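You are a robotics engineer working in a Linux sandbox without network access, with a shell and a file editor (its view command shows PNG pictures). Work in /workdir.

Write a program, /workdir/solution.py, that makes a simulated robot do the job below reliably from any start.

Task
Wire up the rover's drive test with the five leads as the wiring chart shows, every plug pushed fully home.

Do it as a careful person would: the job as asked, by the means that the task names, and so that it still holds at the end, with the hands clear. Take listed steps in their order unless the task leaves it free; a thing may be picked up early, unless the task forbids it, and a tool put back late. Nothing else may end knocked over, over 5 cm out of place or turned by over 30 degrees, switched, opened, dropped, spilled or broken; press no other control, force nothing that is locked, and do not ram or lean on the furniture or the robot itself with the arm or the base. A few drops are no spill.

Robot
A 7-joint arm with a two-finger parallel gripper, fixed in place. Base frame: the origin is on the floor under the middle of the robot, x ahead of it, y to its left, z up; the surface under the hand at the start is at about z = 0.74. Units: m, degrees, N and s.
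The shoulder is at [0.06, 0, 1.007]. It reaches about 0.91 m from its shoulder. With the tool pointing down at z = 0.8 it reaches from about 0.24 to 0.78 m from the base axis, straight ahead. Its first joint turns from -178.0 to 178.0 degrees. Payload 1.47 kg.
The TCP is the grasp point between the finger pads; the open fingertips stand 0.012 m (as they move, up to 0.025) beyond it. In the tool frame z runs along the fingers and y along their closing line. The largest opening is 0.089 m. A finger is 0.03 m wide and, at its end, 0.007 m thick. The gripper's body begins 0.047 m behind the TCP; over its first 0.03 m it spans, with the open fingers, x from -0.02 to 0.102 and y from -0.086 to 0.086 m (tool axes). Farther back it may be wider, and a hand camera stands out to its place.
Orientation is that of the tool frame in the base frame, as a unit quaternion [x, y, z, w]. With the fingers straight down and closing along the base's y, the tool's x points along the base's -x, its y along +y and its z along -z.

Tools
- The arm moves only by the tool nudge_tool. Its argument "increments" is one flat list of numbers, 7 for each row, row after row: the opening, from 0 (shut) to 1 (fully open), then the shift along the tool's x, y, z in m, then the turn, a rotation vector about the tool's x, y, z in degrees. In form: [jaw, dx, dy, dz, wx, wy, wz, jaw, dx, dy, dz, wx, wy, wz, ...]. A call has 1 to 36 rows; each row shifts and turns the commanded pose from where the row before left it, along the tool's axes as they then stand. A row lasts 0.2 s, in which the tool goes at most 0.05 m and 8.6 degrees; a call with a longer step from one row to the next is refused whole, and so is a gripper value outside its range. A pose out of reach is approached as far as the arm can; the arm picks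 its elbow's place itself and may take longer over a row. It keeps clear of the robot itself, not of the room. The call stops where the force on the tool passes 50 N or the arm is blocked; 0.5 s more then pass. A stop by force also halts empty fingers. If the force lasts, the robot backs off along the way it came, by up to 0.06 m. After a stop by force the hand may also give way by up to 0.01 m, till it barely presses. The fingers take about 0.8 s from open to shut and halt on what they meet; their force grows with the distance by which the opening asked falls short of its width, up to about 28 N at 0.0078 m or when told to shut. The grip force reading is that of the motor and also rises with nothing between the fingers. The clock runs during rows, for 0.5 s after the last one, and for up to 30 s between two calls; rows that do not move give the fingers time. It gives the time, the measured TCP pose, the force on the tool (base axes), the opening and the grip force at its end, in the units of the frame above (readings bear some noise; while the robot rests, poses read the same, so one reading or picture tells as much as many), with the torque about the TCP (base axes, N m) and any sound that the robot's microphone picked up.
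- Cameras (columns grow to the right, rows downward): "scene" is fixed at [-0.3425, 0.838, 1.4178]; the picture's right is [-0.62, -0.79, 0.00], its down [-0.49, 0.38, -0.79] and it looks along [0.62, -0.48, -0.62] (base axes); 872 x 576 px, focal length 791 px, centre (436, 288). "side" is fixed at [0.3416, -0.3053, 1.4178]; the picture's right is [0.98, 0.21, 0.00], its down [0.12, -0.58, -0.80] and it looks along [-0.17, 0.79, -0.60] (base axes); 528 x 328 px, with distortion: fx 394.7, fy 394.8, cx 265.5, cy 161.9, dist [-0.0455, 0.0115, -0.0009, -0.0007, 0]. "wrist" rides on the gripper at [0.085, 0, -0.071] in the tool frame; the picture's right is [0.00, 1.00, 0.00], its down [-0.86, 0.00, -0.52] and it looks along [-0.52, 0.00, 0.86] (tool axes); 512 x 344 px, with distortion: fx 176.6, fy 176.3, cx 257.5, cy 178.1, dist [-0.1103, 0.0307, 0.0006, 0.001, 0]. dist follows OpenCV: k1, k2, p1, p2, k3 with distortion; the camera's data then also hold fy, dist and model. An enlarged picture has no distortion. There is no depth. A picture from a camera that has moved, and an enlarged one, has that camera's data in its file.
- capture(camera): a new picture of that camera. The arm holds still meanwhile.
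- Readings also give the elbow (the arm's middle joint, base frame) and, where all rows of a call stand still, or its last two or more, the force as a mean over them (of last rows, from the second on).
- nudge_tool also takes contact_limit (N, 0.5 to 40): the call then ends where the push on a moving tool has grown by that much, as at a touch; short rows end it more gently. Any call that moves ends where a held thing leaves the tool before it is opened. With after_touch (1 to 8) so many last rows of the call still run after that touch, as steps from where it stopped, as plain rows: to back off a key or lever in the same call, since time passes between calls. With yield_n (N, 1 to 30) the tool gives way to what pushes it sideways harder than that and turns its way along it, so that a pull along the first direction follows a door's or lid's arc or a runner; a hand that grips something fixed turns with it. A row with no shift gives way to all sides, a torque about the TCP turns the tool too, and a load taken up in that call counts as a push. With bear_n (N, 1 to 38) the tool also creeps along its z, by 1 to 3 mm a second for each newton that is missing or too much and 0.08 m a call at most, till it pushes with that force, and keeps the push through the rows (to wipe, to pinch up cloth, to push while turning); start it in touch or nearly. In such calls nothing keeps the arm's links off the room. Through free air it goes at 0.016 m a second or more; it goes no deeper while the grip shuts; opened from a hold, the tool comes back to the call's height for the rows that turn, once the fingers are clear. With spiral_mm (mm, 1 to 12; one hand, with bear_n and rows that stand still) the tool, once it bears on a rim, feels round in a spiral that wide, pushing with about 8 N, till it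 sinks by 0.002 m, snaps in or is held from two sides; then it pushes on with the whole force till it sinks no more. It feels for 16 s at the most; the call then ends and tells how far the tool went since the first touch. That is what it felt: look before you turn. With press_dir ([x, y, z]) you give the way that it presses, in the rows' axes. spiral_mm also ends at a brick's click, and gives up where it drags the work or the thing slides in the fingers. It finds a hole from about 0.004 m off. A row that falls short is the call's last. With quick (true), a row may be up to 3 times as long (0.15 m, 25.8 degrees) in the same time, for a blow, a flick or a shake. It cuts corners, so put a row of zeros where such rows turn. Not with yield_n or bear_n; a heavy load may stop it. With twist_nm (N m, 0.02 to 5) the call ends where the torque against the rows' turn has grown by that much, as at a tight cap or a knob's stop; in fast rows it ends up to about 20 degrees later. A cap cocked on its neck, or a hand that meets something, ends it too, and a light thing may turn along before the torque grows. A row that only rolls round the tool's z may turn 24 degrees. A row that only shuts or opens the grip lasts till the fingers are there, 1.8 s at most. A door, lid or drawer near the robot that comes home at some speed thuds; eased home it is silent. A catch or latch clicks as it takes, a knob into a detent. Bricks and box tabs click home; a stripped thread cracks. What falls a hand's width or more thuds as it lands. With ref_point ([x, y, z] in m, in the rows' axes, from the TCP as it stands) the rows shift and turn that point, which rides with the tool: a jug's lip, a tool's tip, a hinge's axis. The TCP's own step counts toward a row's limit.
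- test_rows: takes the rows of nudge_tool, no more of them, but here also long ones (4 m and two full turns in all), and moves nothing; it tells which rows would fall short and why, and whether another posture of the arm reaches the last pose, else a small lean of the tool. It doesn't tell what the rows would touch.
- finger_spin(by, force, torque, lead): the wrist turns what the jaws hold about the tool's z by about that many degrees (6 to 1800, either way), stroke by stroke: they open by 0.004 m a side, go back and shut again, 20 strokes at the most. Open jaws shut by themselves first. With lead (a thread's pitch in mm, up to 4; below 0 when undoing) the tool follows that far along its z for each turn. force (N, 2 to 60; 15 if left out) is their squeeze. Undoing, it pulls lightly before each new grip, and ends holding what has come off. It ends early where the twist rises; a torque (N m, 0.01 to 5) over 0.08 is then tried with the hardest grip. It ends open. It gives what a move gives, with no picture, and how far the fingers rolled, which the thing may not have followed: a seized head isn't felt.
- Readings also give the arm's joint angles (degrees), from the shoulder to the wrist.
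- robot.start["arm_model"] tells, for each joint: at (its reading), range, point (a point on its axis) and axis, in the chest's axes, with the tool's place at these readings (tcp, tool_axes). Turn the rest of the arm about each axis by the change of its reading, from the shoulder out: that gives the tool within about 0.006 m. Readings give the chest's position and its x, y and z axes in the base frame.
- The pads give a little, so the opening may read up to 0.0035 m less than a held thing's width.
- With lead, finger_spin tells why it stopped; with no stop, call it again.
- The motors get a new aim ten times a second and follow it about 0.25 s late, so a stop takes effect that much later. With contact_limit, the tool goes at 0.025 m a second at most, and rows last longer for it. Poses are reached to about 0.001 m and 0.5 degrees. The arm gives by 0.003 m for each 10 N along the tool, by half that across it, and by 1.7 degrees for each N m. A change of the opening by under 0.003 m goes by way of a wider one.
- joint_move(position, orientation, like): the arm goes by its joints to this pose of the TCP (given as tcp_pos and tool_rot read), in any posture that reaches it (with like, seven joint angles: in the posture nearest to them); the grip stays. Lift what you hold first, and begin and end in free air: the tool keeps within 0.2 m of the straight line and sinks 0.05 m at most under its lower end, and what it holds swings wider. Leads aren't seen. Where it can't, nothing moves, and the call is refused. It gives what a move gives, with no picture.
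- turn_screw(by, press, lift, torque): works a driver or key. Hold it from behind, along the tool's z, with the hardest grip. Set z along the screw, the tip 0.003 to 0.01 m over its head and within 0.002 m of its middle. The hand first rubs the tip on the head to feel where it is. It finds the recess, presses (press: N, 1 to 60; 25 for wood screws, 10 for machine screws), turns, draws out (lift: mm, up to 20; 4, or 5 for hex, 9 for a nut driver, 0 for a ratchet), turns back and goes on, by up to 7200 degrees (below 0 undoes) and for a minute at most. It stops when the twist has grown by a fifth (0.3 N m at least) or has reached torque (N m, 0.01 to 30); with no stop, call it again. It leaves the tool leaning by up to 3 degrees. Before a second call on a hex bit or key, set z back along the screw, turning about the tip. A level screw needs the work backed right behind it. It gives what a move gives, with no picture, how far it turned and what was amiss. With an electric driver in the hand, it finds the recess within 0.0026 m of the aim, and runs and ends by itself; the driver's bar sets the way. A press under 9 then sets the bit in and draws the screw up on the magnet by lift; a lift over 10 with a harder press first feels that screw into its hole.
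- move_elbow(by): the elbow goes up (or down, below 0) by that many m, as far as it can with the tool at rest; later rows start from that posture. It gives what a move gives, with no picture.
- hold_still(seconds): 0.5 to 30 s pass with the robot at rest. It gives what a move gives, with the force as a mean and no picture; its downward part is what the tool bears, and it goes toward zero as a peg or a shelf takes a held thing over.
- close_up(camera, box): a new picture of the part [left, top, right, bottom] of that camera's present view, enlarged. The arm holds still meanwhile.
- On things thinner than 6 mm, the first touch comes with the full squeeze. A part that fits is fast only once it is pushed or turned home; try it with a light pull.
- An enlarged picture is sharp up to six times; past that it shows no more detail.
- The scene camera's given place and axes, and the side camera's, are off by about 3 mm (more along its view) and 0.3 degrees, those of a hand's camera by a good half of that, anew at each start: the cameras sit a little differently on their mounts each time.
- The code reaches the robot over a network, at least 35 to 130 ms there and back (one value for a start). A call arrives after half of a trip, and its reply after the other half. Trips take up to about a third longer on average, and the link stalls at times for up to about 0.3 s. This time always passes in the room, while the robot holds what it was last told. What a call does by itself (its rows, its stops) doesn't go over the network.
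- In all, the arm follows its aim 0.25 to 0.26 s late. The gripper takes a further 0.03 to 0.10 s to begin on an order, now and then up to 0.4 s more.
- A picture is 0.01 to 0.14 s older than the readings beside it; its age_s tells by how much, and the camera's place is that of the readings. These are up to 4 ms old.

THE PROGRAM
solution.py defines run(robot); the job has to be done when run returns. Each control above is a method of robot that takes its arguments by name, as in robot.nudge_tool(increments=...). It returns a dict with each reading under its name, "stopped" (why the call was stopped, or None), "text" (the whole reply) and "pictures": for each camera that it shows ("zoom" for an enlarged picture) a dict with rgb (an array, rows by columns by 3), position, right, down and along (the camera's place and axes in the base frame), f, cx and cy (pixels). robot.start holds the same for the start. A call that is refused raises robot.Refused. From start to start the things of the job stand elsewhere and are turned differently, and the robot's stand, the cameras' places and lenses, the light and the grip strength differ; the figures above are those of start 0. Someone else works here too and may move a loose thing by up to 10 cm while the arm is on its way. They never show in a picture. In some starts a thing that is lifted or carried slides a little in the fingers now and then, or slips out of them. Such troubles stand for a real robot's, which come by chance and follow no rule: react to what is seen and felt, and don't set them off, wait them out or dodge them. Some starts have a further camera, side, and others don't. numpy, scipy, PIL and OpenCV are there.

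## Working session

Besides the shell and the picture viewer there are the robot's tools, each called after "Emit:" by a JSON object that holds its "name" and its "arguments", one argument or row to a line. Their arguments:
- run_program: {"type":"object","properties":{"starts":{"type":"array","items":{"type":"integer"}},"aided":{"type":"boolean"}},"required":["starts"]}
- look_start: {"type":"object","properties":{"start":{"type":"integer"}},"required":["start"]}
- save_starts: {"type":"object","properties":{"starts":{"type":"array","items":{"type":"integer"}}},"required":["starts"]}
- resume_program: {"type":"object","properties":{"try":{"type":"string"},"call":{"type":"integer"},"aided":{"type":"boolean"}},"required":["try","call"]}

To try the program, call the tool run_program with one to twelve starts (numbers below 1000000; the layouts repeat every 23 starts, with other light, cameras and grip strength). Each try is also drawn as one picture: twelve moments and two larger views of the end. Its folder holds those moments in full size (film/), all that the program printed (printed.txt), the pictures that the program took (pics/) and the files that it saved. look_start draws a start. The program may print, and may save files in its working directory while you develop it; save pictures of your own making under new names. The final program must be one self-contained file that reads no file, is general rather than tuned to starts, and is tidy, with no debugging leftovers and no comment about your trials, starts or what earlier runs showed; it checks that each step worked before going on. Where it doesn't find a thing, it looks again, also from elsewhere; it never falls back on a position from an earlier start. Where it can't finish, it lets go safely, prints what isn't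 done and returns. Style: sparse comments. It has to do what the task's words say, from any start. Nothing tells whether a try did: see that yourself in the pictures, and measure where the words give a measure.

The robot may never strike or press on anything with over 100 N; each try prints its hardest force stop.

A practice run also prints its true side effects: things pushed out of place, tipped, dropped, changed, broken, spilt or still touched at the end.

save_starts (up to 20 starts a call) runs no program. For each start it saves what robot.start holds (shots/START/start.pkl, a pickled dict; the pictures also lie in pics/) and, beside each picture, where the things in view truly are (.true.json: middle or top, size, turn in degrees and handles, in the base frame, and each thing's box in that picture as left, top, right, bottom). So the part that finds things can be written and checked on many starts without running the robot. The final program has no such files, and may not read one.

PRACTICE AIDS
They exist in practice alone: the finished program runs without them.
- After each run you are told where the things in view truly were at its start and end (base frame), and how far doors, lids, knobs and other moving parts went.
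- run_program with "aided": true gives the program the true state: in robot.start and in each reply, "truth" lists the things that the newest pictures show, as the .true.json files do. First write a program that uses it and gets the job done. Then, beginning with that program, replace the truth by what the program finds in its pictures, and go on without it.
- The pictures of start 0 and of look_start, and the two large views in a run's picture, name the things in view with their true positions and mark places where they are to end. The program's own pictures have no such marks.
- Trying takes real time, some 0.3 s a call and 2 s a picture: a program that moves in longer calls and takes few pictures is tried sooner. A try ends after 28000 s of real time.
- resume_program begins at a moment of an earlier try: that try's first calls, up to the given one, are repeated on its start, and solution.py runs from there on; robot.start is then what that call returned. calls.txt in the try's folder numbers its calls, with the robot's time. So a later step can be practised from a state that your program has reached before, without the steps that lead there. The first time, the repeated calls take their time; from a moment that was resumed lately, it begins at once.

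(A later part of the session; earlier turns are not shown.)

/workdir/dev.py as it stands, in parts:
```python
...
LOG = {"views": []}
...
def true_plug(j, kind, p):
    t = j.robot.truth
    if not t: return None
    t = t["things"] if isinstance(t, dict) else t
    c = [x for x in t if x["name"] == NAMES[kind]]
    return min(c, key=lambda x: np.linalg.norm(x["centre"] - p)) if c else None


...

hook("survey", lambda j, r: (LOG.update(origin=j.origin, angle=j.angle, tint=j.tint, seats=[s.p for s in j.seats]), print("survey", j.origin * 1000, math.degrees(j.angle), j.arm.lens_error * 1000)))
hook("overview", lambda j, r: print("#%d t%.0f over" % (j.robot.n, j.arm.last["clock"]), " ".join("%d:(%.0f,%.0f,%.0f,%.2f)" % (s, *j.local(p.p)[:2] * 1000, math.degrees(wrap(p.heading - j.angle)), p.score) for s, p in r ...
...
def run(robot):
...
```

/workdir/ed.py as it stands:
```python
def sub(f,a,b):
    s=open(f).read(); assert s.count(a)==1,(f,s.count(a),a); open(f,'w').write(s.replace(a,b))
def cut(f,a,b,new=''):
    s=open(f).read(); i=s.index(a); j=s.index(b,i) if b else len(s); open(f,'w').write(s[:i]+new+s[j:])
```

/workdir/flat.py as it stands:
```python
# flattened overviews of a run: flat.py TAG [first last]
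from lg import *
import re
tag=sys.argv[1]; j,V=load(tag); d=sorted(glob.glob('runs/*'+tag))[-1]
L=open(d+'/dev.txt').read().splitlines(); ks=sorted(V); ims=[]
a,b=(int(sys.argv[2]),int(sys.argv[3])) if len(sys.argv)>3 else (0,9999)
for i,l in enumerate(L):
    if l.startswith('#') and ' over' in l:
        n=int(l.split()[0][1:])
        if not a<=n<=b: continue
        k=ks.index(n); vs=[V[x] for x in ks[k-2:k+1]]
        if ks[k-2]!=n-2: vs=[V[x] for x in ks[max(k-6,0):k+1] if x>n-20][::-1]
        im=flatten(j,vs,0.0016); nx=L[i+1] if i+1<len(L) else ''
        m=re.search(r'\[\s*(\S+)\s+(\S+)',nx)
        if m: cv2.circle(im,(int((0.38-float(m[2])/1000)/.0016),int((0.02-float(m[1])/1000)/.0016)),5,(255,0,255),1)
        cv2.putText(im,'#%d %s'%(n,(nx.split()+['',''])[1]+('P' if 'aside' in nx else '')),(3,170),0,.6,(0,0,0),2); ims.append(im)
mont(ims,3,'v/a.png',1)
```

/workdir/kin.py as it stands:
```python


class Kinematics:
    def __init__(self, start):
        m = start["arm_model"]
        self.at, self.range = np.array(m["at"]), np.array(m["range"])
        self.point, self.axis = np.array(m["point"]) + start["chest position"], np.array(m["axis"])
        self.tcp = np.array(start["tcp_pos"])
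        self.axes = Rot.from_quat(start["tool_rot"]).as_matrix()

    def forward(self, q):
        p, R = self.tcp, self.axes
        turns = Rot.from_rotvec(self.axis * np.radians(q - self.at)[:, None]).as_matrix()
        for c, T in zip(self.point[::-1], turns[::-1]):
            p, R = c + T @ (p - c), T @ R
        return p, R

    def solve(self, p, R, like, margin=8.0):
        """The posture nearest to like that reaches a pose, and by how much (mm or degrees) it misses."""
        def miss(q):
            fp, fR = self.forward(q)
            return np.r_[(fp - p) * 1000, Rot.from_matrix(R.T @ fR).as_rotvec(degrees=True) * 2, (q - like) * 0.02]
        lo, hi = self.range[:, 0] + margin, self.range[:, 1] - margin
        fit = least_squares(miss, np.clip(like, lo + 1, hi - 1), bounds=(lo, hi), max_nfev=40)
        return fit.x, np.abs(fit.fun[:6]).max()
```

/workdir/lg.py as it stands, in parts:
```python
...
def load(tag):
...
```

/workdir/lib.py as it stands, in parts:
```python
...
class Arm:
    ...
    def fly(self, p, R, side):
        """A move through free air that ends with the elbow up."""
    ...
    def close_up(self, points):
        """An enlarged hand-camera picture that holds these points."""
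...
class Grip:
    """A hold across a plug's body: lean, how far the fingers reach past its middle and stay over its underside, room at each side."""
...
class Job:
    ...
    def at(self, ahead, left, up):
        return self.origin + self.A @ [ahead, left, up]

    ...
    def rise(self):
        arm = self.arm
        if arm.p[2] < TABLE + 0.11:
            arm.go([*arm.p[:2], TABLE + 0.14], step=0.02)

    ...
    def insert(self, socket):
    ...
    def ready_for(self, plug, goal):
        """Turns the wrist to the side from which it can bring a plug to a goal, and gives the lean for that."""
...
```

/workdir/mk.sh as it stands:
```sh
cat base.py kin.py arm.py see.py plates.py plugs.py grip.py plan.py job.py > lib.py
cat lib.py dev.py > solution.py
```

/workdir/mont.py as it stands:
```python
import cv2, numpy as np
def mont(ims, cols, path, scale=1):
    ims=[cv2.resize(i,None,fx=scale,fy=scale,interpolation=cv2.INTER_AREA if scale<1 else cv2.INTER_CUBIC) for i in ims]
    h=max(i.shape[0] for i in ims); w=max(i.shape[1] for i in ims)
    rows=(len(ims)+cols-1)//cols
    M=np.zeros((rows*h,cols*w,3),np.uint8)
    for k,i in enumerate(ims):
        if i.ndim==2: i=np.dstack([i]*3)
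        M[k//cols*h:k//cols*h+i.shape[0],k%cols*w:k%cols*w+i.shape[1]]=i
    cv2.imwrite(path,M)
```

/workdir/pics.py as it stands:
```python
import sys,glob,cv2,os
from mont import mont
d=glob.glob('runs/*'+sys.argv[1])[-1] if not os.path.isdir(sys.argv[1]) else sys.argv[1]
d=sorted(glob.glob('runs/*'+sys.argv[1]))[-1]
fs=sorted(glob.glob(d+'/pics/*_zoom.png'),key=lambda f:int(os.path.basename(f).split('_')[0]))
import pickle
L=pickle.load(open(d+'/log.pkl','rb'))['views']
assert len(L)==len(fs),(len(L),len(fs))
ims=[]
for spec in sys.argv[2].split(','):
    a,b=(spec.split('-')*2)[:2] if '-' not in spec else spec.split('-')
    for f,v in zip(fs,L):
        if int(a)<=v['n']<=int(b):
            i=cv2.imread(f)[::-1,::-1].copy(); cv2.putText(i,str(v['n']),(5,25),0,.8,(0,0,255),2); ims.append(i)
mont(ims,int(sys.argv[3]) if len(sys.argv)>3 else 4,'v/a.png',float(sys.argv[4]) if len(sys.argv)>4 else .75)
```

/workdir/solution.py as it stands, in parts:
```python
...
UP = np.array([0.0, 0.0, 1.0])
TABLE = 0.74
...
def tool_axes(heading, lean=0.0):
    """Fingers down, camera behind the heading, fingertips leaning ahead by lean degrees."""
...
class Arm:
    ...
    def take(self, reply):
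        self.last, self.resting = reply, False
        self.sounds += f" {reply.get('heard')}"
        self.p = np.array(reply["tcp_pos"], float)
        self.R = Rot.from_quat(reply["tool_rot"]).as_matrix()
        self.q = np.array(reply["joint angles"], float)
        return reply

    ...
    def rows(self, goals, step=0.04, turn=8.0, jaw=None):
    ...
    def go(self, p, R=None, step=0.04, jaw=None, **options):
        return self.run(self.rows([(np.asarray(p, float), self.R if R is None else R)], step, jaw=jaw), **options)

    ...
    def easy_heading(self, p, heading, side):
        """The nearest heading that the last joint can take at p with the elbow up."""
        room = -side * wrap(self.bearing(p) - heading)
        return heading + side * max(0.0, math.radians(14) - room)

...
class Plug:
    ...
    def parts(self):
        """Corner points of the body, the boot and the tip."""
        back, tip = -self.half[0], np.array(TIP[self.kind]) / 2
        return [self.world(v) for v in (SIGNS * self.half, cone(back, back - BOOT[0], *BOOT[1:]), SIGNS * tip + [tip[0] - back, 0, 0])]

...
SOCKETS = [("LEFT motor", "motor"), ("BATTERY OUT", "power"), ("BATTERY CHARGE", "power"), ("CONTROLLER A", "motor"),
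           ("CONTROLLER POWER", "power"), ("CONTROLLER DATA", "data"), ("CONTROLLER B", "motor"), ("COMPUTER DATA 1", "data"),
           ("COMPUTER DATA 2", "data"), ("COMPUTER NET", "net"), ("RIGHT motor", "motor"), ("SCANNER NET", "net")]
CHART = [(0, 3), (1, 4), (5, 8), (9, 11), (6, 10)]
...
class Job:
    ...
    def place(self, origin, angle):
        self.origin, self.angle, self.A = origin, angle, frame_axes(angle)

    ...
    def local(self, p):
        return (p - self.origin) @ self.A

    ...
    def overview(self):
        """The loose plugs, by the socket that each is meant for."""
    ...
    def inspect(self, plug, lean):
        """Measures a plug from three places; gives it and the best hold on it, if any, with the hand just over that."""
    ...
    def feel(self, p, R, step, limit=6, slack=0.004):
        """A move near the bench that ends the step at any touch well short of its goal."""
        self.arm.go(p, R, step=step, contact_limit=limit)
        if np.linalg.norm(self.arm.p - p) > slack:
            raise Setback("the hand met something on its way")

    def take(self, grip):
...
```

View /workdir/v/b.png

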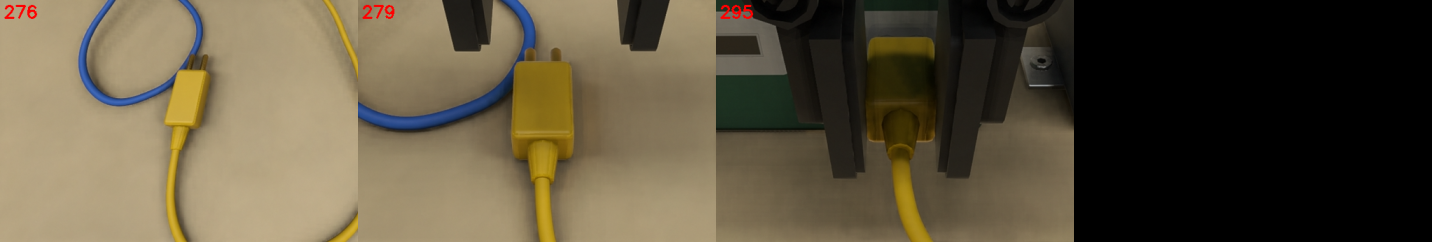

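View /workdir/v/a.png

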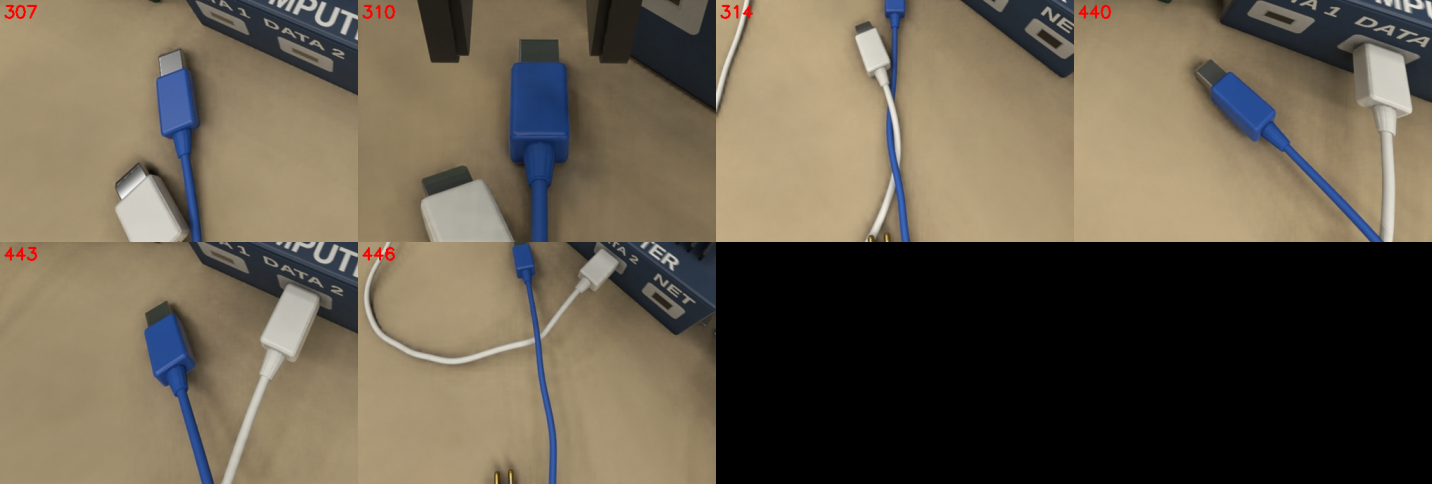

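```bash
cd /workdir && cat > res.py <<'E'
# res.py TAG CALL [extra.py]: solution.py that resumes a try with the job's state restored
import sys,glob,pickle,base64,re,os,numpy as np
tag,n=sys.argv[1],int(sys.argv[2]); d=sorted(glob.glob('runs/*'+tag))[-1]; s=int(tag.split('start')[1])
L=pickle.load(open(d+'/log.pkl','rb'))
st=L.get('start') or pickle.load(open(f'shots/{s}/start.pkl','rb'))
st={k:st[k] for k in ('arm_model','chest position','tcp_pos','tool_rot','joint angles','pictures')}
w={k:v for k,v in st['pictures']['wrist'].items() if k!='rgb'}; st['pictures']={'wrist':w}
seated,handled=set(L.get('seated0',())),set(L.get('handled0',()))
lens=L.get('lens')
for l in open(d+'/dev.txt'):
    if l.startswith('survey'): lens=lens if lens is not None else np.array(re.findall(r'\[([^\]]*)\]',l)[1].split(),float)/1000
    m=re.search(r'#(\d+)',l)
    if m and int(m[1])>n: break
    if l.startswith('   seat'): (seated.discard if 'NONE' in l else seated.add)(int(l.split()[1]))
    if l.startswith(' -> '): cur=int(l.split()[1])
    if l.startswith('   closed'): handled.add(cur)
S=dict(start=st,lens=lens,seated=seated,handled=handled,n=n,**{k:L[k] for k in ('origin','angle','tint','seats')})
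os.system('sh mk.sh')
open('solution.py','a').write('''
import base64, types
S = pickle.loads(base64.b64decode(%r))
S["start"]["pictures"]["wrist"]["rgb"] = np.zeros((344, 512, 3), np.uint8)
_init = Job.__init__
def init(j, robot):
    real, robot.start, robot.n = robot.start, S["start"], S["n"]
    _init(j, robot)
    j.arm.take(j.robot.hold_still(seconds=0.5))
    j.side = 1 if j.arm.q[6] > 0 else -1
def survey(j):
    j.place(S["origin"], S["angle"]); j.tint = S["tint"]; j.arm.lens_error = S["lens"]
    j.seats = [Plug(k, p, j.A) for (_, k), p in zip(SOCKETS, S["seats"])]
    j.seated = set(S["seated"]); j.handled = {p for p in CHART if set(p) & S["handled"]}
    LOG.update({k: S[k] for k in ("origin", "angle", "tint", "seats", "lens", "start")}, seated0=S["seated"], handled0=S["handled"])
Job.__init__, Job.survey = init, survey
''' % base64.b64encode(pickle.dumps(S,2)).decode() + (open(sys.argv[3]).read() if len(sys.argv)>3 else ''))
print('seated',sorted(seated),os.path.basename(d))
E
python3 - <<'E'
from ed import *
sub('dev.py','LOG.update(origin=j.origin,','LOG.update(lens=j.arm.lens_error, start=dict({k: v for k, v in j.robot.start.items() if k != "pictures"}, pictures={"wrist": {k: v for k, v in j.robot.start["pictures"]["wrist"].items() if k != "rgb"}}), origin=j.origin,')
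E
cat > x1.py <<'E'
def work(j):
    j.survey()
    arm = j.arm
    for press, move in ((4, (-0.03, 0)), (2, (-0.02, 0)), (8, (0, 0.025)), (4, (0, -0.03))):
        loose = j.overview()
        plug, _ = j.inspect(loose[8], 8)
        lean = 2
        R = tool_axes(arm.easy_heading(plug.p, j.angle, j.side), lean)
        tip = np.r_[plug.p[:2], plug.parts()[0][:, 2].max()]
        tip = tip - j.A[:, 0] * max(0, j.local(tip)[0] + 0.021)
        p = tip - R[:, 2] * 0.0244
        arm.run(arm.rows([(np.r_[arm.p[:2], TABLE + 0.14], arm.R), (np.r_[p[:2], TABLE + 0.14], R), (p + UP * 0.05, R)], 0.015, jaw=0))
        j.feel(p + UP * 0.006, R, 0.005)
        arm.go(p - UP * 0.004, R, step=0.001, contact_limit=3)
        print("   touched", (arm.p - p) @ j.A * 1000, arm.last["contact_force"] @ j.A)
        d = j.A @ [*move, 0]
        r = arm.run([[0] * 7] * 2 + arm.rows([(arm.p + d, arm.R)], 0.004), bear_n=press)
        print("   dragged", press, (arm.p - p) @ j.A * 1000, arm.last["contact_force"] @ j.A, r["text"][-200:])
        arm.go(arm.p + UP * 0.04, step=0.008)
    j.overview()
Job.work = work
E
python3 res.py 015_start5 377 x1.py
```

```text
seated [0, 1, 3, 4, 5, 9, 11] 015_start5
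```

Emit:
{"name": "resume_program", "arguments": {
  "try": "015_start5",
  "call": 377,
  "aided": true
}}

```text
start 5: the program ran to its end; ended at 664 s after 75 calls; force stops 0; side effects: none; picture: runs/016_start5/film.png
truly, at the start (base frame, m): yellow motor lead middle [0.13, 0.437, 0.743]; yellow motor plug middle [0.154, 0.547, 0.746], turned -36.0 degrees; yellow motor plug middle [0.227, 0.494, 0.746], turned -36.0 degrees; red power lead middle [0.255, 0.344, 0.743]; red power plug middle [0.27, 0.455, 0.746], turned -32.0 degrees; red power plug middle [0.347, 0.408, 0.746], turned -32.0 degrees; white data lead middle [0.346, 0.31, 0.744]; white data plug middle [0.406, 0.407, 0.746], turned -62.0 degrees; white data plug middle [0.448, 0.328, 0.746], turned -62.0 degrees; blue network lead middle [0.289, 0.229, 0.742]; blue network plug middle [0.381, 0.297, 0.746], turned -77.0 degrees; blue network plug middle [0.401, 0.209, 0.746], turned -77.0 degrees; yellow motor lead middle [0.51, 0.121, 0.743]; yellow motor plug middle [0.579, 0.21, 0.746], turned -61.0 degrees; yellow motor plug middle [0.622, 0.131, 0.746], turned -61.0 degrees
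truly, at the end (base frame, m): yellow motor lead middle [0.251, 0.511, 0.756]; yellow motor plug middle [0.234, 0.651, 0.772], turned -45.0 degrees; yellow motor plug middle [0.39, 0.495, 0.772], turned -45.0 degrees; red power lead middle [0.294, 0.457, 0.756]; red power plug middle [0.298, 0.587, 0.772], turned -45.0 degrees; red power plug middle [0.423, 0.462, 0.772], turned -45.0 degrees; white data lead middle [0.502, 0.295, 0.766]; white data plug middle [0.455, 0.429, 0.772], turned -44.0 degrees; white data plug middle [0.561, 0.321, 0.748], turned 15.0 degrees; blue network lead middle [0.601, 0.15, 0.758]; blue network plug middle [0.611, 0.277, 0.772], turned -45.0 degrees; blue network plug middle [0.734, 0.154, 0.772], turned -46.0 degrees; yellow motor lead middle [0.522, 0.122, 0.743]; yellow motor plug middle [0.61, 0.195, 0.746], turned -68.0 degrees; yellow motor plug middle [0.622, 0.131, 0.746], turned -61.0 degrees; wiring chart middle [0.694, 0.485, 0.873], turned -48.0 degrees
 allow a turn about the tool's z of: [40.0, -360.0]
chest position: [-0.0003, -0.0002, 1.0069]
chest axes: [[1.0, 0.0, 0.0002], [0.0, 1.0, 0.0002], [-0.0002, -0.0002, 1.0]]
joints allow a turn about the tool's z of: [40.0, -360.0]
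chest position: [-0.0002, -0.0, 1.0069]
chest axes: [[1.0, 0.0, 0.0001], [0.0, 1.0, 0.0], [-0.0001, 0.0, 1.0]]
Not plugged in: COMPUTER DATA 2, CONTROLLER B, RIGHT motor
```

```bash
cd /workdir; grep -v '^chest\|^joints' runs/016_start5/dev.txt | cut -c1-170; python3 flat.py 016_start5; cp v/a.png v/b.png
```

```text
#383 t565 over 6:(-70,-299,-21,0.84) 10:(-107,-352,-13,0.82) 8:(-15,-156,67,0.82)
   insp #389 data [ -14.9 -155.2    6.5] y64 p0 r0 s0.97 true-est [ 0.1 -0.   0.5] yaw 1 tilt 88 z [0.74, 0.754] NOGRIP
    #392 nudge_tool stopped in row 9: the force on the tool changed by as much a None [-0.3, -0.9, 0.5]
   touched [-0.1  0.4  0.1] [-0.8 -0.4  0.5]
   dragged 4 [-27.7   0.9  -0.6] [2.3 1.9 3.9] elbow: [0.2165, 0.1134, 1.2321]
#400 t588 over 6:(-70,-299,-21,0.83) 10:(-107,-352,-13,0.82) 8:(-16,-162,67,0.82)
   insp #406 data [ -15.6 -161.2    6.5] y61 p0 r0 s0.99 true-est [1.1 0.5 1.5] yaw 0 tilt 85 z [0.739, 0.756] NOGRIP
    #409 nudge_tool stopped in row 10: the force on the tool changed by as much  None [0.5, 0.5, 0.1]
   touched [0.4 0.2 0. ] [ 0.7 -0.   0.1]
   dragged 2 [-20.    0.3  -0.4] [-0.5  1.3  3.4] 
elbow: [0.219, 0.1179, 1.2295]
#417 t612 over 6:(-69,-299,-21,0.83) 10:(-107,-353,-13,0.82) 8:(-14,-167,59,0.83)
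   insp #423 data [ -16.  -165.     7.9] y61 p-5 r-0 s0.97 true-est [ 0.8 -0.   0. ] yaw 0 tilt 85 z [0.739, 0.756] NOGRIP
   touched [ 0.7  0.3 -2.5] [-0.1 -0.6  1.4]
   dragged 8 [ 1.5 22.6 -1.9] [-2.9 -2.6  9.7] 2238, 0.1293, 1.2188]
#434 t637 over 6:(-69,-299,-21,0.83) 10:(-107,-353,-13,0.82) 8:(-14,-163,59,0.82)
   insp #440 data [ -16.4 -161.1    8.3] y60 p-7 r-1 s0.99 true-est [ 0.4  0.1 -0.4] yaw 0 tilt 83 z [0.739, 0.757] NOGRIP
   touched [-0.1  0.3 -3.3] [-0.1  0.4  0.9]
   dragged 4 [ -0.1 -30.2  -3.6] [-0.6  0.9  3.8] elbow: [0.2395, 0.1176, 1.2126]
#451 t662 over 6:(-69,-299,-21,0.83) 10:(-107,-352,-13,0.82) 8:(-14,-176,59,0.84)
Not plugged in: COMPUTER DATA 2, CONTROLLER B, RIGHT motor
```

View /workdir/v/b.png

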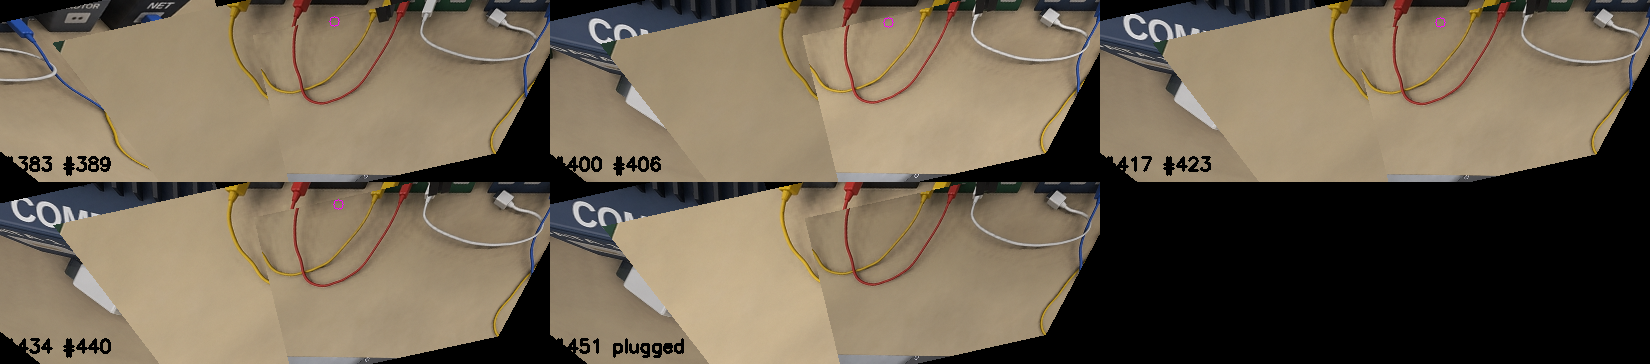

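```bash
cd /workdir && ls runs/016_start5/pics | head -8; ls runs/016_start5/pics | grep -c zoom.png; python3 - <<'E'
from ed import *
sub('lg.py',"    V={}\n","    V={}; fs=fs[len(fs)-len(L['views']):]\n")
sub('pics.py',"assert len(L)==len(fs),(len(L),len(fs))","fs=fs[len(fs)-len(L):]")
E
cat > x1.py <<'E'
def work(j):
    j.survey()
    arm = j.arm
    def snap():
        arm.close_up([j.at(x, y, 0) for x in (-0.14, 0.01) for y in (-0.08, -0.26)])
        t = true_plug(j, "data", j.at(-.03, -.16, 0)); print("   true", j.local(np.array(t["centre"])) * 1000, t["yaw"] + 45, t["tilt"], "tip", j.local(arm.p) * 1000, arm.last["contact_force"] @ j.A)
    for press, move in ((5, (-0.02, 0)),):
        loose = j.overview()
        plug, _ = j.inspect(loose[8], 8)
        lean = 2
        R = tool_axes(arm.easy_heading(plug.p, j.angle, j.side), lean)
        tip = np.r_[plug.p[:2], plug.parts()[0][:, 2].max()]
        tip = tip - j.A[:, 0] * max(0, j.local(tip)[0] + 0.021)
        p = tip - R[:, 2] * 0.0244
        arm.run(arm.rows([(np.r_[arm.p[:2], TABLE + 0.14], arm.R), (np.r_[p[:2], TABLE + 0.14], R), (p + UP * 0.05, R)], 0.015, jaw=0))
        j.feel(p + UP * 0.006, R, 0.005)
        arm.go(p - UP * 0.004, R, step=0.001, contact_limit=3)
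        snap()
        for _ in range(4):
            r = arm.run([[0] * 7] * 2 + arm.rows([(arm.p + j.A @ [*move, 0], arm.R)], 0.004), bear_n=press)
            snap()
        arm.go(arm.p + UP * 0.04, step=0.008)
        snap()
Job.work = work
E
python3 res.py 015_start5 377 x1.py
```

```text
422_zoom.json
422_zoom.png
426_zoom.json
426_zoom.png
427_zoom.json
427_zoom.png
428_zoom.json
428_zoom.png
24
seated [0, 1, 3, 4, 5, 9, 11] 015_start5
```

Emit:
{"name": "resume_program", "arguments": {
  "try": "015_start5",
  "call": 377,
  "aided": true
}}

```text
start 5: the program ran to its end; ended at 601 s after 34 calls; force stops 0; side effects: none; picture: runs/017_start5/film.png
truly, at the start (base frame, m): yellow motor lead middle [0.13, 0.437, 0.743]; yellow motor plug middle [0.154, 0.547, 0.746], turned -36.0 degrees; yellow motor plug middle [0.227, 0.494, 0.746], turned -36.0 degrees; red power lead middle [0.255, 0.344, 0.743]; red power plug middle [0.27, 0.455, 0.746], turned -32.0 degrees; red power plug middle [0.347, 0.408, 0.746], turned -32.0 degrees; white data lead middle [0.346, 0.31, 0.744]; white data plug middle [0.406, 0.407, 0.746], turned -62.0 degrees; white data plug middle [0.448, 0.328, 0.746], turned -62.0 degrees; blue network lead middle [0.289, 0.229, 0.742]; blue network plug middle [0.381, 0.297, 0.746], turned -77.0 degrees; blue network plug middle [0.401, 0.209, 0.746], turned -77.0 degrees; yellow motor lead middle [0.51, 0.121, 0.743]; yellow motor plug middle [0.579, 0.21, 0.746], turned -61.0 degrees; yellow motor plug middle [0.622, 0.131, 0.746], turned -61.0 degrees
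truly, at the end (base frame, m): yellow motor lead middle [0.251, 0.511, 0.756]; yellow motor plug middle [0.234, 0.651, 0.772], turned -45.0 degrees; yellow motor plug middle [0.39, 0.495, 0.772], turned -45.0 degrees; red power lead middle [0.294, 0.457, 0.756]; red power plug middle [0.298, 0.587, 0.772], turned -45.0 degrees; red power plug middle [0.423, 0.462, 0.772], turned -45.0 degrees; white data lead middle [0.489, 0.285, 0.765]; white data plug middle [0.455, 0.429, 0.772], turned -44.0 degrees; white data plug middle [0.574, 0.3, 0.749], turned -11.0 degrees; blue network lead middle [0.6, 0.151, 0.757]; blue network plug middle [0.611, 0.277, 0.772], turned -45.0 degrees; blue network plug middle [0.734, 0.154, 0.772], turned -46.0 degrees; yellow motor lead middle [0.522, 0.123, 0.743]; yellow motor plug middle [0.61, 0.195, 0.746], turned -68.0 degrees; yellow motor plug middle [0.622, 0.131, 0.746], turned -61.0 degrees; wiring chart middle [0.694, 0.485, 0.873], turned -48.0 degrees
Not plugged in: COMPUTER DATA 2, CONTROLLER B, RIGHT motor
```

```bash
cd /workdir; cut -c1-170 runs/017_start5/dev.txt; python3 pics.py 017_start5 389-430 4 0.8
```

```text
#383 t565 over 6:(-70,-299,-21,0.84) 10:(-107,-352,-13,0.82) 8:(-15,-156,67,0.82)
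   insp #389 data [ -14.7 -155.2    6.5] y64 p0 r0 s0.97 true-est [0.  0.2 0.5] yaw 0 tilt 88 z [0.74, 0.754] NOGRIP
    #392 nudge_tool stopped in row 8: the force on the tool changed by as much a None [-0.6, -0.9, -0.3]
   true [ -15.8 -154.8    6. ] 63.0 90 tip [ -20.6 -155.3   37.4] [ 0.5  0.5 -0.9]
   true [ -23.6 -157.     7. ] 65.0 90 tip [ -38.7 -155.3   37.1] [2.5 1.1 4.3]
   true [ -34.9 -157.     9. ] 68.0 90 tip [ -59.  -153.3   36.9] [-0.6  3.   5.9]
   true [ -17.2 -164.7    8. ] 59.0 84 tip [ -79.9 -155.3   26.3] [0.3 0.1 0.2]
   true [ -17.2 -164.7    8. ] 60.0 83 tip [ -96.7 -154.8   24.9] [3.3 0.4 5.2]
   true [ -19.3 -171.1    8. ] 51.0 84 tip [ -99.3 -154.9   60.5] [0.8 1.1 0.1]
Not plugged in: COMPUTER DATA 2, CONTROLLER B, RIGHT motor
```

View /workdir/v/a.png

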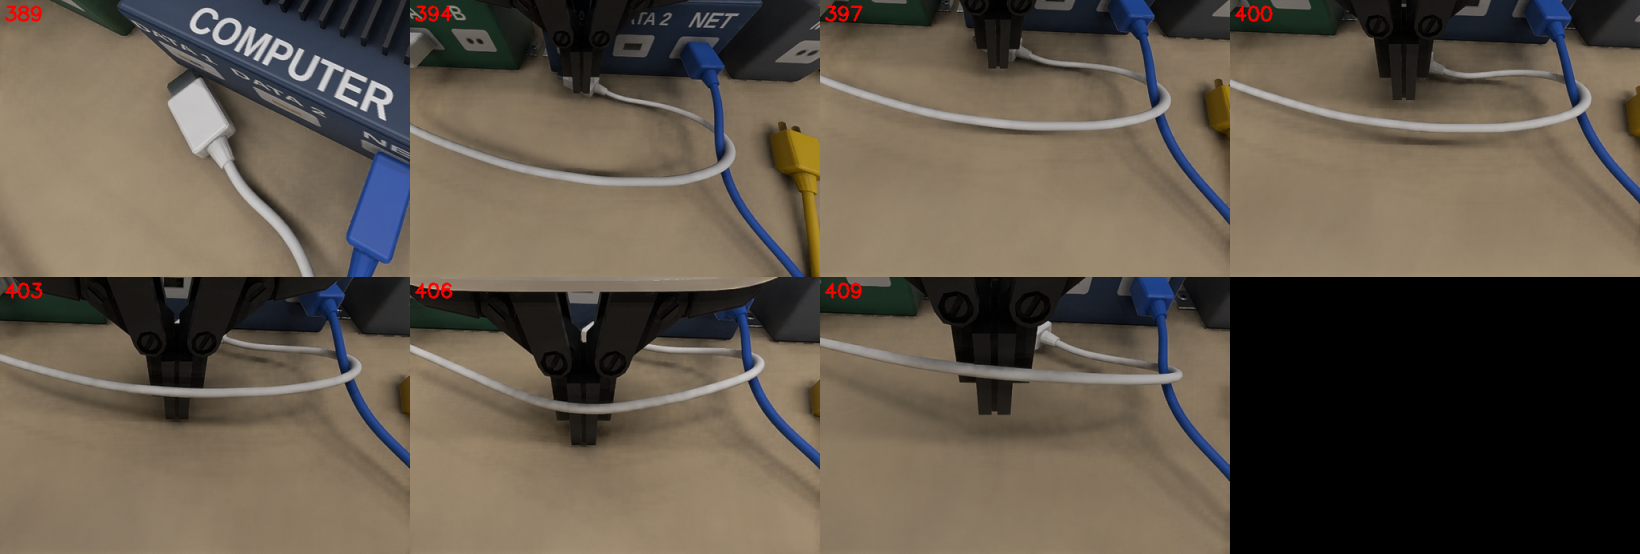

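```bash
cd /workdir
cat > x1.py <<'E'
def work(j):
    j.survey()
    arm = j.arm
    scene = None
    def snap():
        r = j.robot.close_up(camera="scene", box=[300, 130, 720, 470])
        t = j.robot.truth; t = t["things"] if isinstance(t, dict) else t
        print("   at", j.local(arm.p) * 1000, arm.last["contact_force"] @ j.A, [(j.local(np.array(x["centre"])) * 1000, x.get("yaw", 0) + 45, x.get("tilt")) for x in t if x["name"] == "white data plug"][::-1])
    seat = j.seats[5]
    grip = Grip(seat, j.ready_for(seat, seat))
    j.rise()
    arm.fly(grip.p + UP * 0.085, grip.R, j.side)
    j.take(grip)
    arm.go(arm.p - j.A[:, 0] * 0.03, step=0.003)
    snap()
    for a, l, z in ((-0.1, -0.04, 0.12), (-0.1, -0.06, 0.22), (-0.1, -0.06, 0.3), (-0.1, -0.06, 0.36), (-0.1, -0.06, 0.42), (-0.06, -0.02, 0.3), (-0.06, -0.02, 0.24), (-0.06, -0.02, 0.18), (-0.06, -0.02, 0.12), (-0.05, -0.02, 0.06)):
        arm.go(j.at(a, l, z), step=0.008, contact_limit=5)
        snap()
    j.insert(5)
    j.overview()
Job.work = work
E
python3 res.py 015_start5 377 x1.py
```

```text
seated [0, 1, 3, 4, 5, 9, 11] 015_start5
```

Emit:
{"name": "resume_program", "arguments": {
  "try": "015_start5",
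  "call": 377,
  "aided": true
}}

```text
start 5: the program ran to its end; ended at 650 s after 55 calls; force stops 0; side effects: none; picture: runs/018_start5/film.png
truly, at the start (base frame, m): yellow motor lead middle [0.13, 0.437, 0.743]; yellow motor plug middle [0.154, 0.547, 0.746], turned -36.0 degrees; yellow motor plug middle [0.227, 0.494, 0.746], turned -36.0 degrees; red power lead middle [0.255, 0.344, 0.743]; red power plug middle [0.27, 0.455, 0.746], turned -32.0 degrees; red power plug middle [0.347, 0.408, 0.746], turned -32.0 degrees; white data lead middle [0.346, 0.31, 0.744]; white data plug middle [0.406, 0.407, 0.746], turned -62.0 degrees; white data plug middle [0.448, 0.328, 0.746], turned -62.0 degrees; blue network lead middle [0.289, 0.229, 0.742]; blue network plug middle [0.381, 0.297, 0.746], turned -77.0 degrees; blue network plug middle [0.401, 0.209, 0.746], turned -77.0 degrees; yellow motor lead middle [0.51, 0.121, 0.743]; yellow motor plug middle [0.579, 0.21, 0.746], turned -61.0 degrees; yellow motor plug middle [0.622, 0.131, 0.746], turned -61.0 degrees
truly, at the end (base frame, m): yellow motor lead middle [0.251, 0.511, 0.756]; yellow motor plug middle [0.234, 0.651, 0.772], turned -45.0 degrees; yellow motor plug middle [0.39, 0.495, 0.772], turned -45.0 degrees; red power lead middle [0.294, 0.457, 0.756]; red power plug middle [0.298, 0.587, 0.772], turned -45.0 degrees; red power plug middle [0.423, 0.462, 0.772], turned -45.0 degrees; white data lead middle [0.368, 0.307, 0.748]; white data plug middle [0.455, 0.43, 0.772], turned -45.0 degrees; white data plug middle [0.415, 0.299, 0.748], turned -29.0 degrees; blue network lead middle [0.603, 0.147, 0.759]; blue network plug middle [0.61, 0.277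, 0.773], turned -45.0 degrees; blue network plug middle [0.734, 0.154, 0.772], turned -46.0 degrees; yellow motor lead middle [0.522, 0.122, 0.743]; yellow motor plug middle [0.61, 0.195, 0.746], turned -68.0 degrees; yellow motor plug middle [0.622, 0.131, 0.746], turned -61.0 degrees; wiring chart middle [0.694, 0.485, 0.873], turned -48.0 degrees
Not plugged in: COMPUTER DATA 2, CONTROLLER B, RIGHT motor
```

```bash
cd /workdir; cut -c1-220 runs/018_start5/dev.txt | sed 's/array//g'; python3 - <<'E'
import glob,cv2
from mont import mont
fs=sorted(glob.glob('runs/018_start5/pics/*_zoom.png'))[-15:]
mont([cv2.resize(cv2.imread(f),(420,340)) for f in fs[:11]+fs[-2:-1]],4,'v/a.png',1)
E
```

```text
   lean 8 side -1
   closed #389 gap 17.0 [  24.8  110.5 -163. ]
    #390 nudge_tool None pop [0.8, -0.1, -0.2]
   at [-52.2 -22.7  52.9] [ 0.5 -0.6 -0.2] [(([ -15.1, -155.6,    7. ]), 65.0, 88), (([-44.7, -22.6,  31. ]), 0.0, 90)]
   at [-99.4 -42.  120.2] [-0.  -0.7  0.1] [(([ -16.5, -155.6,    7. ]), 60.0, 87), (([-92.1, -41.7,  98. ]), 0.0, 90)]
   at [-101.1  -59.8  219.1] [ 0.6 -0.3  0.1] [(([ -17.2, -178.9,   13. ]), 43.0, 80), (([-93.5, -60. , 197. ]), 0.0, 90)]
   at [-99.7 -59.8 300.3] [ 0.8 -0.6 -0.6] [(([ -21.5, -228.4,   14. ]), -69.0, 68), (([-92.1, -60. , 278. ]), 0.0, 90)]
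   at [-100.4  -60.   360.5] [-0.8 -1.1  0.4] [(([-131. ,  -56.5,   19. ]), -103.0, 44), (([-93.5, -60. , 338. ]), 0.0, 90)]
   at [-100.1  -60.   420.9] [0.4 0.1 0.2] [(([-132.4,  -81.9,   57. ]), -103.0, 15), (([-93.5, -60. , 399. ]), 0.0, 90)]
   at [-58.7 -20.  299.3] [ 0.7 -0.1  0.5] [(([-141.6,  -93.9,   17. ]), -107.0, 57), (([-51. , -20.5, 277. ]), 0.0, 90)]
   at [-61.2 -20.3 239.5] [-0.1  0.7  0.2] [(([-148.7,  -88.3,   12. ]), -70.0, 75), (([-53.9, -20.5, 217. ]), 0.0, 90)]
   at [-59.6 -19.5 179.4] [ 0.1 -0.8 -0.6] [(([-141.6,  -91.1,    8. ]), 10.0, 90), (([-51.8, -19.8, 157. ]), 0.0, 90)]
   at [-59.4 -20.6 120.8] [ 0.1  0.2 -0.4] [(([-140.2,  -78.4,    8. ]), 10.0, 82), (([-52.5, -20.5,  99. ]), 0.0, 90)]
   at [-49.8 -21.2  61.1] [-0.1 -0.2 -0.4] [(([-140.9,  -77.7,    8. ]), 10.0, 84), (([-43.3, -21.2,  39. ]), 0.0, 90)]
   hand #420 gap 16.8 F [-0.8  0.1 -0.3] q [  56.4  110.8 -143. ] true-est [-0.1 -0.3 -0.8] yaw -0 tilt 90 z [0.765, 0.778]
   short #420 [-13.1   0.9  -0.2] F [-0.8  0.1 -0.3]
    #421 nudge_tool stopped in row 20: the force on the tool changed by as much  snap [-1.5, -1.4, 0.3]
   short #421 [0.3 1.1 0.4] F [-2.1  0.1  0.3]
#431 t648 over 6:(-70,-298,-21,0.82) 10:(-107,-355,-21,0.81) 8:(-133,-86,19,0.81)
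Not plugged in: COMPUTER DATA 2, CONTROLLER B, RIGHT motor
```

View /workdir/v/a.png

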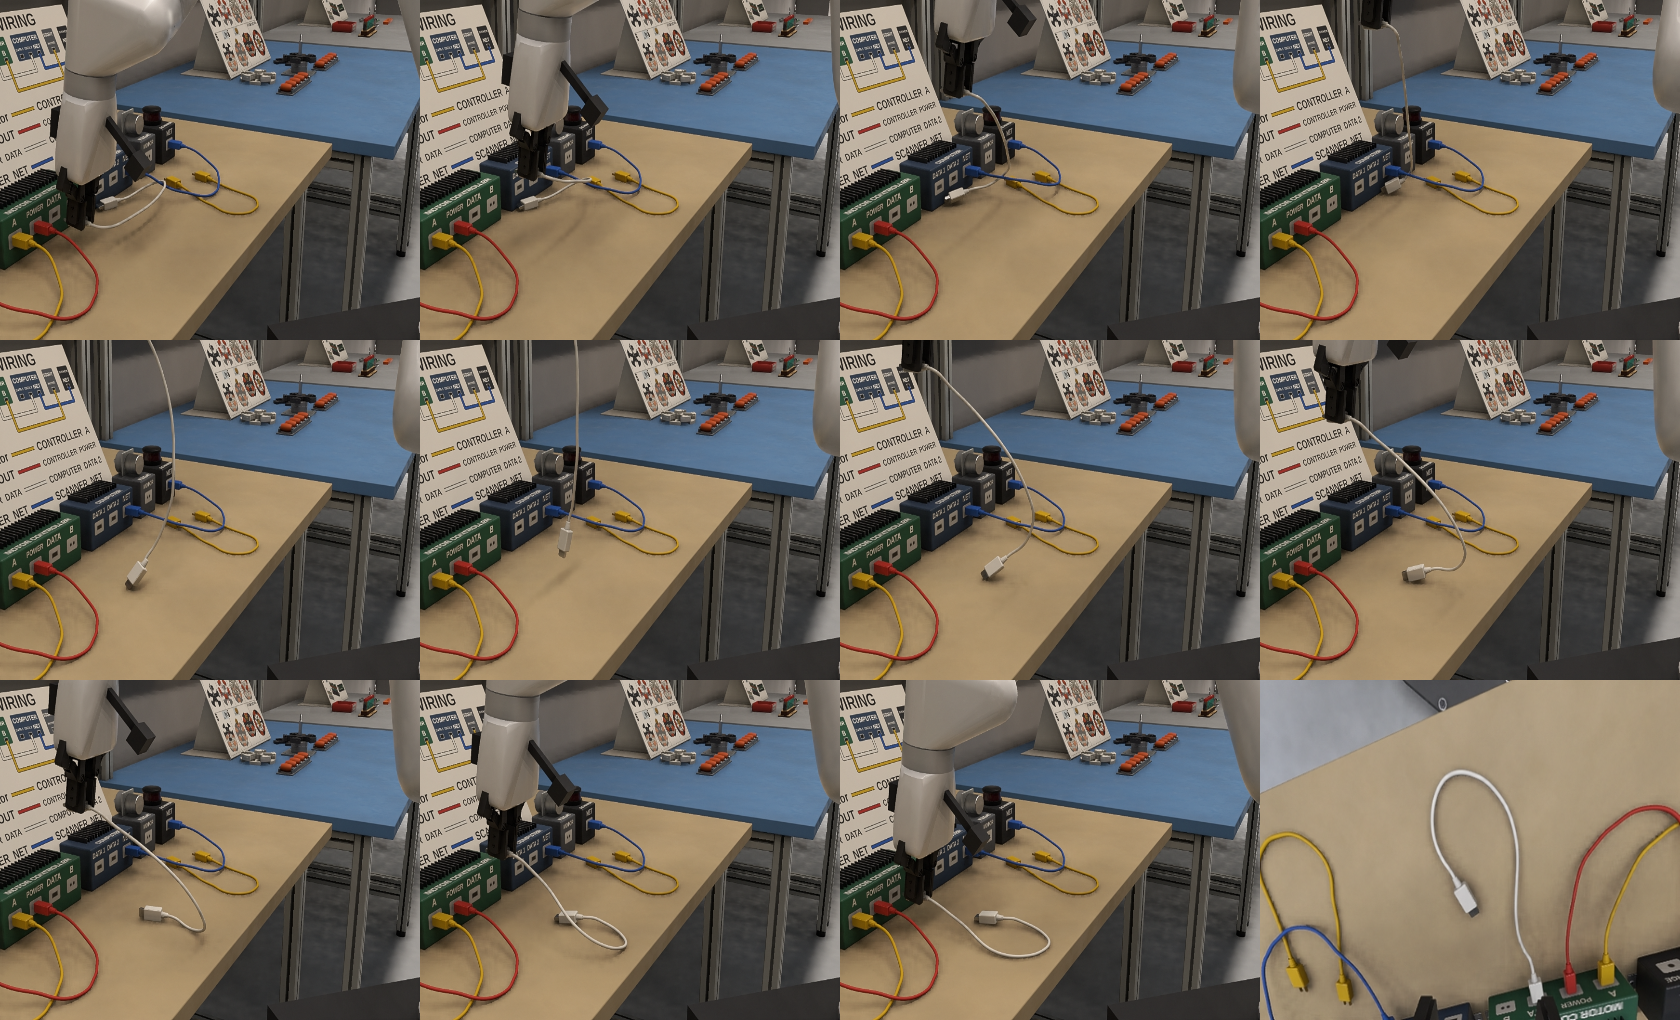

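```bash
cd /workdir
cat > x1.py <<'E'
def work(j):
    j.survey()
    arm = j.arm
    def snap(tag):
        r = j.robot.close_up(camera="scene", box=[300, 130, 720, 470])
        t = j.robot.truth; t = t["things"] if isinstance(t, dict) else t
        c = [x for x in t if x["name"] == "white data plug" and np.linalg.norm(x["centre"] - arm.p) > 0.04]
        print("  ", tag, j.local(arm.p) * 1000, arm.q[[2, 3, 6]], [(j.local(np.array(x["centre"])) * 1000, x.get("yaw", 0) + 45, x.get("tilt"), x.get("foot_top_z")) for x in c])
    seat = j.seats[5]
    grip = Grip(seat, j.ready_for(seat, seat))
    j.rise()
    arm.fly(grip.p + UP * 0.085, grip.R, j.side)
    j.take(grip)
    arm.go(arm.p - j.A[:, 0] * 0.03, step=0.003)
    low, R0 = arm.p + UP * 0.02, arm.R
    for a, l, lean in ((-0.1, -0.06, 8), (-0.06, -0.06, 8), (-0.17, -0.06, 8), (-0.1, -0.12, 8), (-0.17, -0.14, 8), (-0.07, -0.14, 8), (-0.1, -0.09, 35), (-0.17, -0.12, 35), (-0.1, -0.02, 8)):
        p = j.at(a, l, 0.43)
        R = tool_axes(arm.easy_heading(p, j.angle, j.side), lean)
        arm.go(p, R, step=0.02)
        arm.take(j.robot.hold_still(seconds=1.5))
        snap("hang")
        arm.run(arm.rows([(j.at(a, l, 0.33), R), (low, R0)], 0.012))
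        snap("  laid")
    j.insert(5)
Job.work = work
E
python3 res.py 015_start5 377 x1.py
```

```text
seated [0, 1, 3, 4, 5, 9, 11] 015_start5
```

Emit:
{"name": "resume_program", "arguments": {
  "try": "015_start5",
  "call": 377,
  "aided": true
}}

```text
start 5: the program ran to its end; ended at 729 s after 71 calls; force stops 0; side effects: none; picture: runs/019_start5/film.png
truly, at the start (base frame, m): yellow motor lead middle [0.13, 0.437, 0.743]; yellow motor plug middle [0.154, 0.547, 0.746], turned -36.0 degrees; yellow motor plug middle [0.227, 0.494, 0.746], turned -36.0 degrees; red power lead middle [0.255, 0.344, 0.743]; red power plug middle [0.27, 0.455, 0.746], turned -32.0 degrees; red power plug middle [0.347, 0.408, 0.746], turned -32.0 degrees; white data lead middle [0.346, 0.31, 0.744]; white data plug middle [0.406, 0.407, 0.746], turned -62.0 degrees; white data plug middle [0.448, 0.328, 0.746], turned -62.0 degrees; blue network lead middle [0.289, 0.229, 0.742]; blue network plug middle [0.381, 0.297, 0.746], turned -77.0 degrees; blue network plug middle [0.401, 0.209, 0.746], turned -77.0 degrees; yellow motor lead middle [0.51, 0.121, 0.743]; yellow motor plug middle [0.579, 0.21, 0.746], turned -61.0 degrees; yellow motor plug middle [0.622, 0.131, 0.746], turned -61.0 degrees
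truly, at the end (base frame, m): yellow motor lead middle [0.251, 0.511, 0.756]; yellow motor plug middle [0.234, 0.651, 0.772], turned -45.0 degrees; yellow motor plug middle [0.39, 0.495, 0.772], turned -45.0 degrees; red power lead middle [0.294, 0.457, 0.756]; red power plug middle [0.298, 0.587, 0.772], turned -45.0 degrees; red power plug middle [0.423, 0.462, 0.772], turned -45.0 degrees; white data lead middle [0.327, 0.352, 0.748]; white data plug middle [0.455, 0.43, 0.772], turned -45.0 degrees; white data plug middle [0.365, 0.311, 0.746], turned -74.0 degrees; blue network lead middle [0.6, 0.151, 0.76]; blue network plug middle [0.611, 0.277, 0.772], turned -45.0 degrees; blue network plug middle [0.734, 0.154, 0.772], turned -46.0 degrees; yellow motor lead middle [0.522, 0.122, 0.743]; yellow motor plug middle [0.61, 0.195, 0.746], turned -68.0 degrees; yellow motor plug middle [0.622, 0.131, 0.746], turned -60.0 degrees; wiring chart middle [0.694, 0.485, 0.873], turned -48.0 degrees
Not plugged in: COMPUTER DATA 2, CONTROLLER B, RIGHT motor
```

```bash
cd /workdir; cut -c1-220 runs/019_start5/dev.txt | sed 's/array//g'; python3 - <<'E'
import glob,cv2
from mont import mont
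fs=sorted(glob.glob('runs/019_start5/pics/*_zoom.png'))[-19:]
mont([cv2.resize(cv2.imread(f),(420,340))[100:,:360] for f in fs[1:18:2]],5,'v/a.png',1)
E
```

```text
   lean 8 side -1
   closed #389 gap 16.8 [  25.   110.6 -162.2]
    #390 nudge_tool None pop [-0.1, -0.2, 0.1]
   hang [-100.6  -60.7  429.3] [  31.5   85.5 -165.3] [(([-100.6, -123.7,   76. ]), -123.0, 13, [0.791, 0.841])]
     laid [-49.6 -22.9  74.1] [  28.3  116.9 -162.8] [(([-167. ,  -31.7,   10. ]), 98.0, 90, [0.74, 0.761])]
   hang [-63.  -59.4 430.5] [  33.5   75.2 -161.3] [(([-103.4,  -89.7,   71. ]), -131.0, 5, [0.787, 0.835])]
     laid [-51.  -23.4  74.1] [  27.4  117.6 -163.3] [(([-116.8,  -80.5,    6. ]), 19.0, 90, [0.74, 0.753])]
   hang [-169.5  -60.1  429.3] [  26.1   99.9 -171.3] [(([-238.5,  -73.4,   70. ]), 222.0, 3, [0.786, 0.833])]
     laid [-50.7 -22.5  73.9] [  29.1  117.3 -163. ] [(([-225.7,  -67.7,    6. ]), -72.0, 90, [0.74, 0.753])]
   hang [ -99.8 -118.6  430.1] [  30.4   83.8 -164.2] [(([-176.3, -124.3,   71. ]), 206.0, 4, [0.787, 0.835])]
     laid [-51.3 -20.8  74.7] [  29.7  117.9 -163. ] [(([-167.1, -106.7,    6. ]), -38.0, 90, [0.74, 0.753])]
   hang [-168.9 -139.3  430.9] [  24.5   97.6 -169.4] [(([-235. , -137.7,   71. ]), 203.0, 2, [0.787, 0.835])]
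     laid [-52.3 -21.7  72.9] [  30.6  117.5 -161.7] [(([-224.4, -127.1,    6. ]), -67.0, 90, [0.74, 0.753])]
   hang [ -68.9 -138.1  430.7] [  32.3   74.7 -161.4] [(([-146.6, -148.4,   72. ]), 204.0, 5, [0.788, 0.837])]
     laid [-53.7 -23.7  73. ] [  31.5  117.5 -161.4] [(([-142.3, -125.8,    6. ]), -22.0, 90, [0.74, 0.753])]
   hang [-100.2  -91.1  430.6] [  27.3  117.5 -169.8] [(([-130.3,  -91.1,   55. ]), 201.0, 1, [0.771, 0.818])]
     laid [-49.6 -23.6  73.7] [  34.   117.  -159.1] [(([-135.2,  -87.6,    6. ]), -9.0, 90, [0.74, 0.753])]
   hang [-170.5 -121.5  428.6] [  12.3  127.7 -166.1] [(([-218. , -136.3,   54. ]), 195.0, 4, [0.77, 0.819])]
     laid [-50.5 -22.2  74.3] [  20.2  117.9 -167.2] [(([-205.3, -117.9,    6. ]), -58.0, 90, [0.74, 0.753])]
   hang [-98.7 -19.6 431.1] [  25.4   84.7 -165. ] [(([-164.9,  -53.6,   73. ]), 218.0, 6, [0.789, 0.838])]
     laid [-52.9 -22.3  74.6] [  22.2  118.2 -165.9] [(([-163.5,  -36.7,    6. ]), -35.0, 90, [0.74, 0.753])]
   hand #441 gap 16.8 F [0.1 1.1 0.9] q [  20.6  114.2 -164.5] true-est [ 0.4 -0.2  0.2] yaw -0 tilt 90 z [0.765, 0.778]
   short #441 [-12.9   0.   -0.2] F [0.1 1.1 0.9]
    #442 nudge_tool stopped in row 21: the force on the tool changed by as much  snap [-2.9, -1.2, 0.8]
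   short #442 [0.2 0.7 0.2] F [-2.9  1.2  0.8]
Not plugged in: COMPUTER DATA 2, CONTROLLER B, RIGHT motor
```

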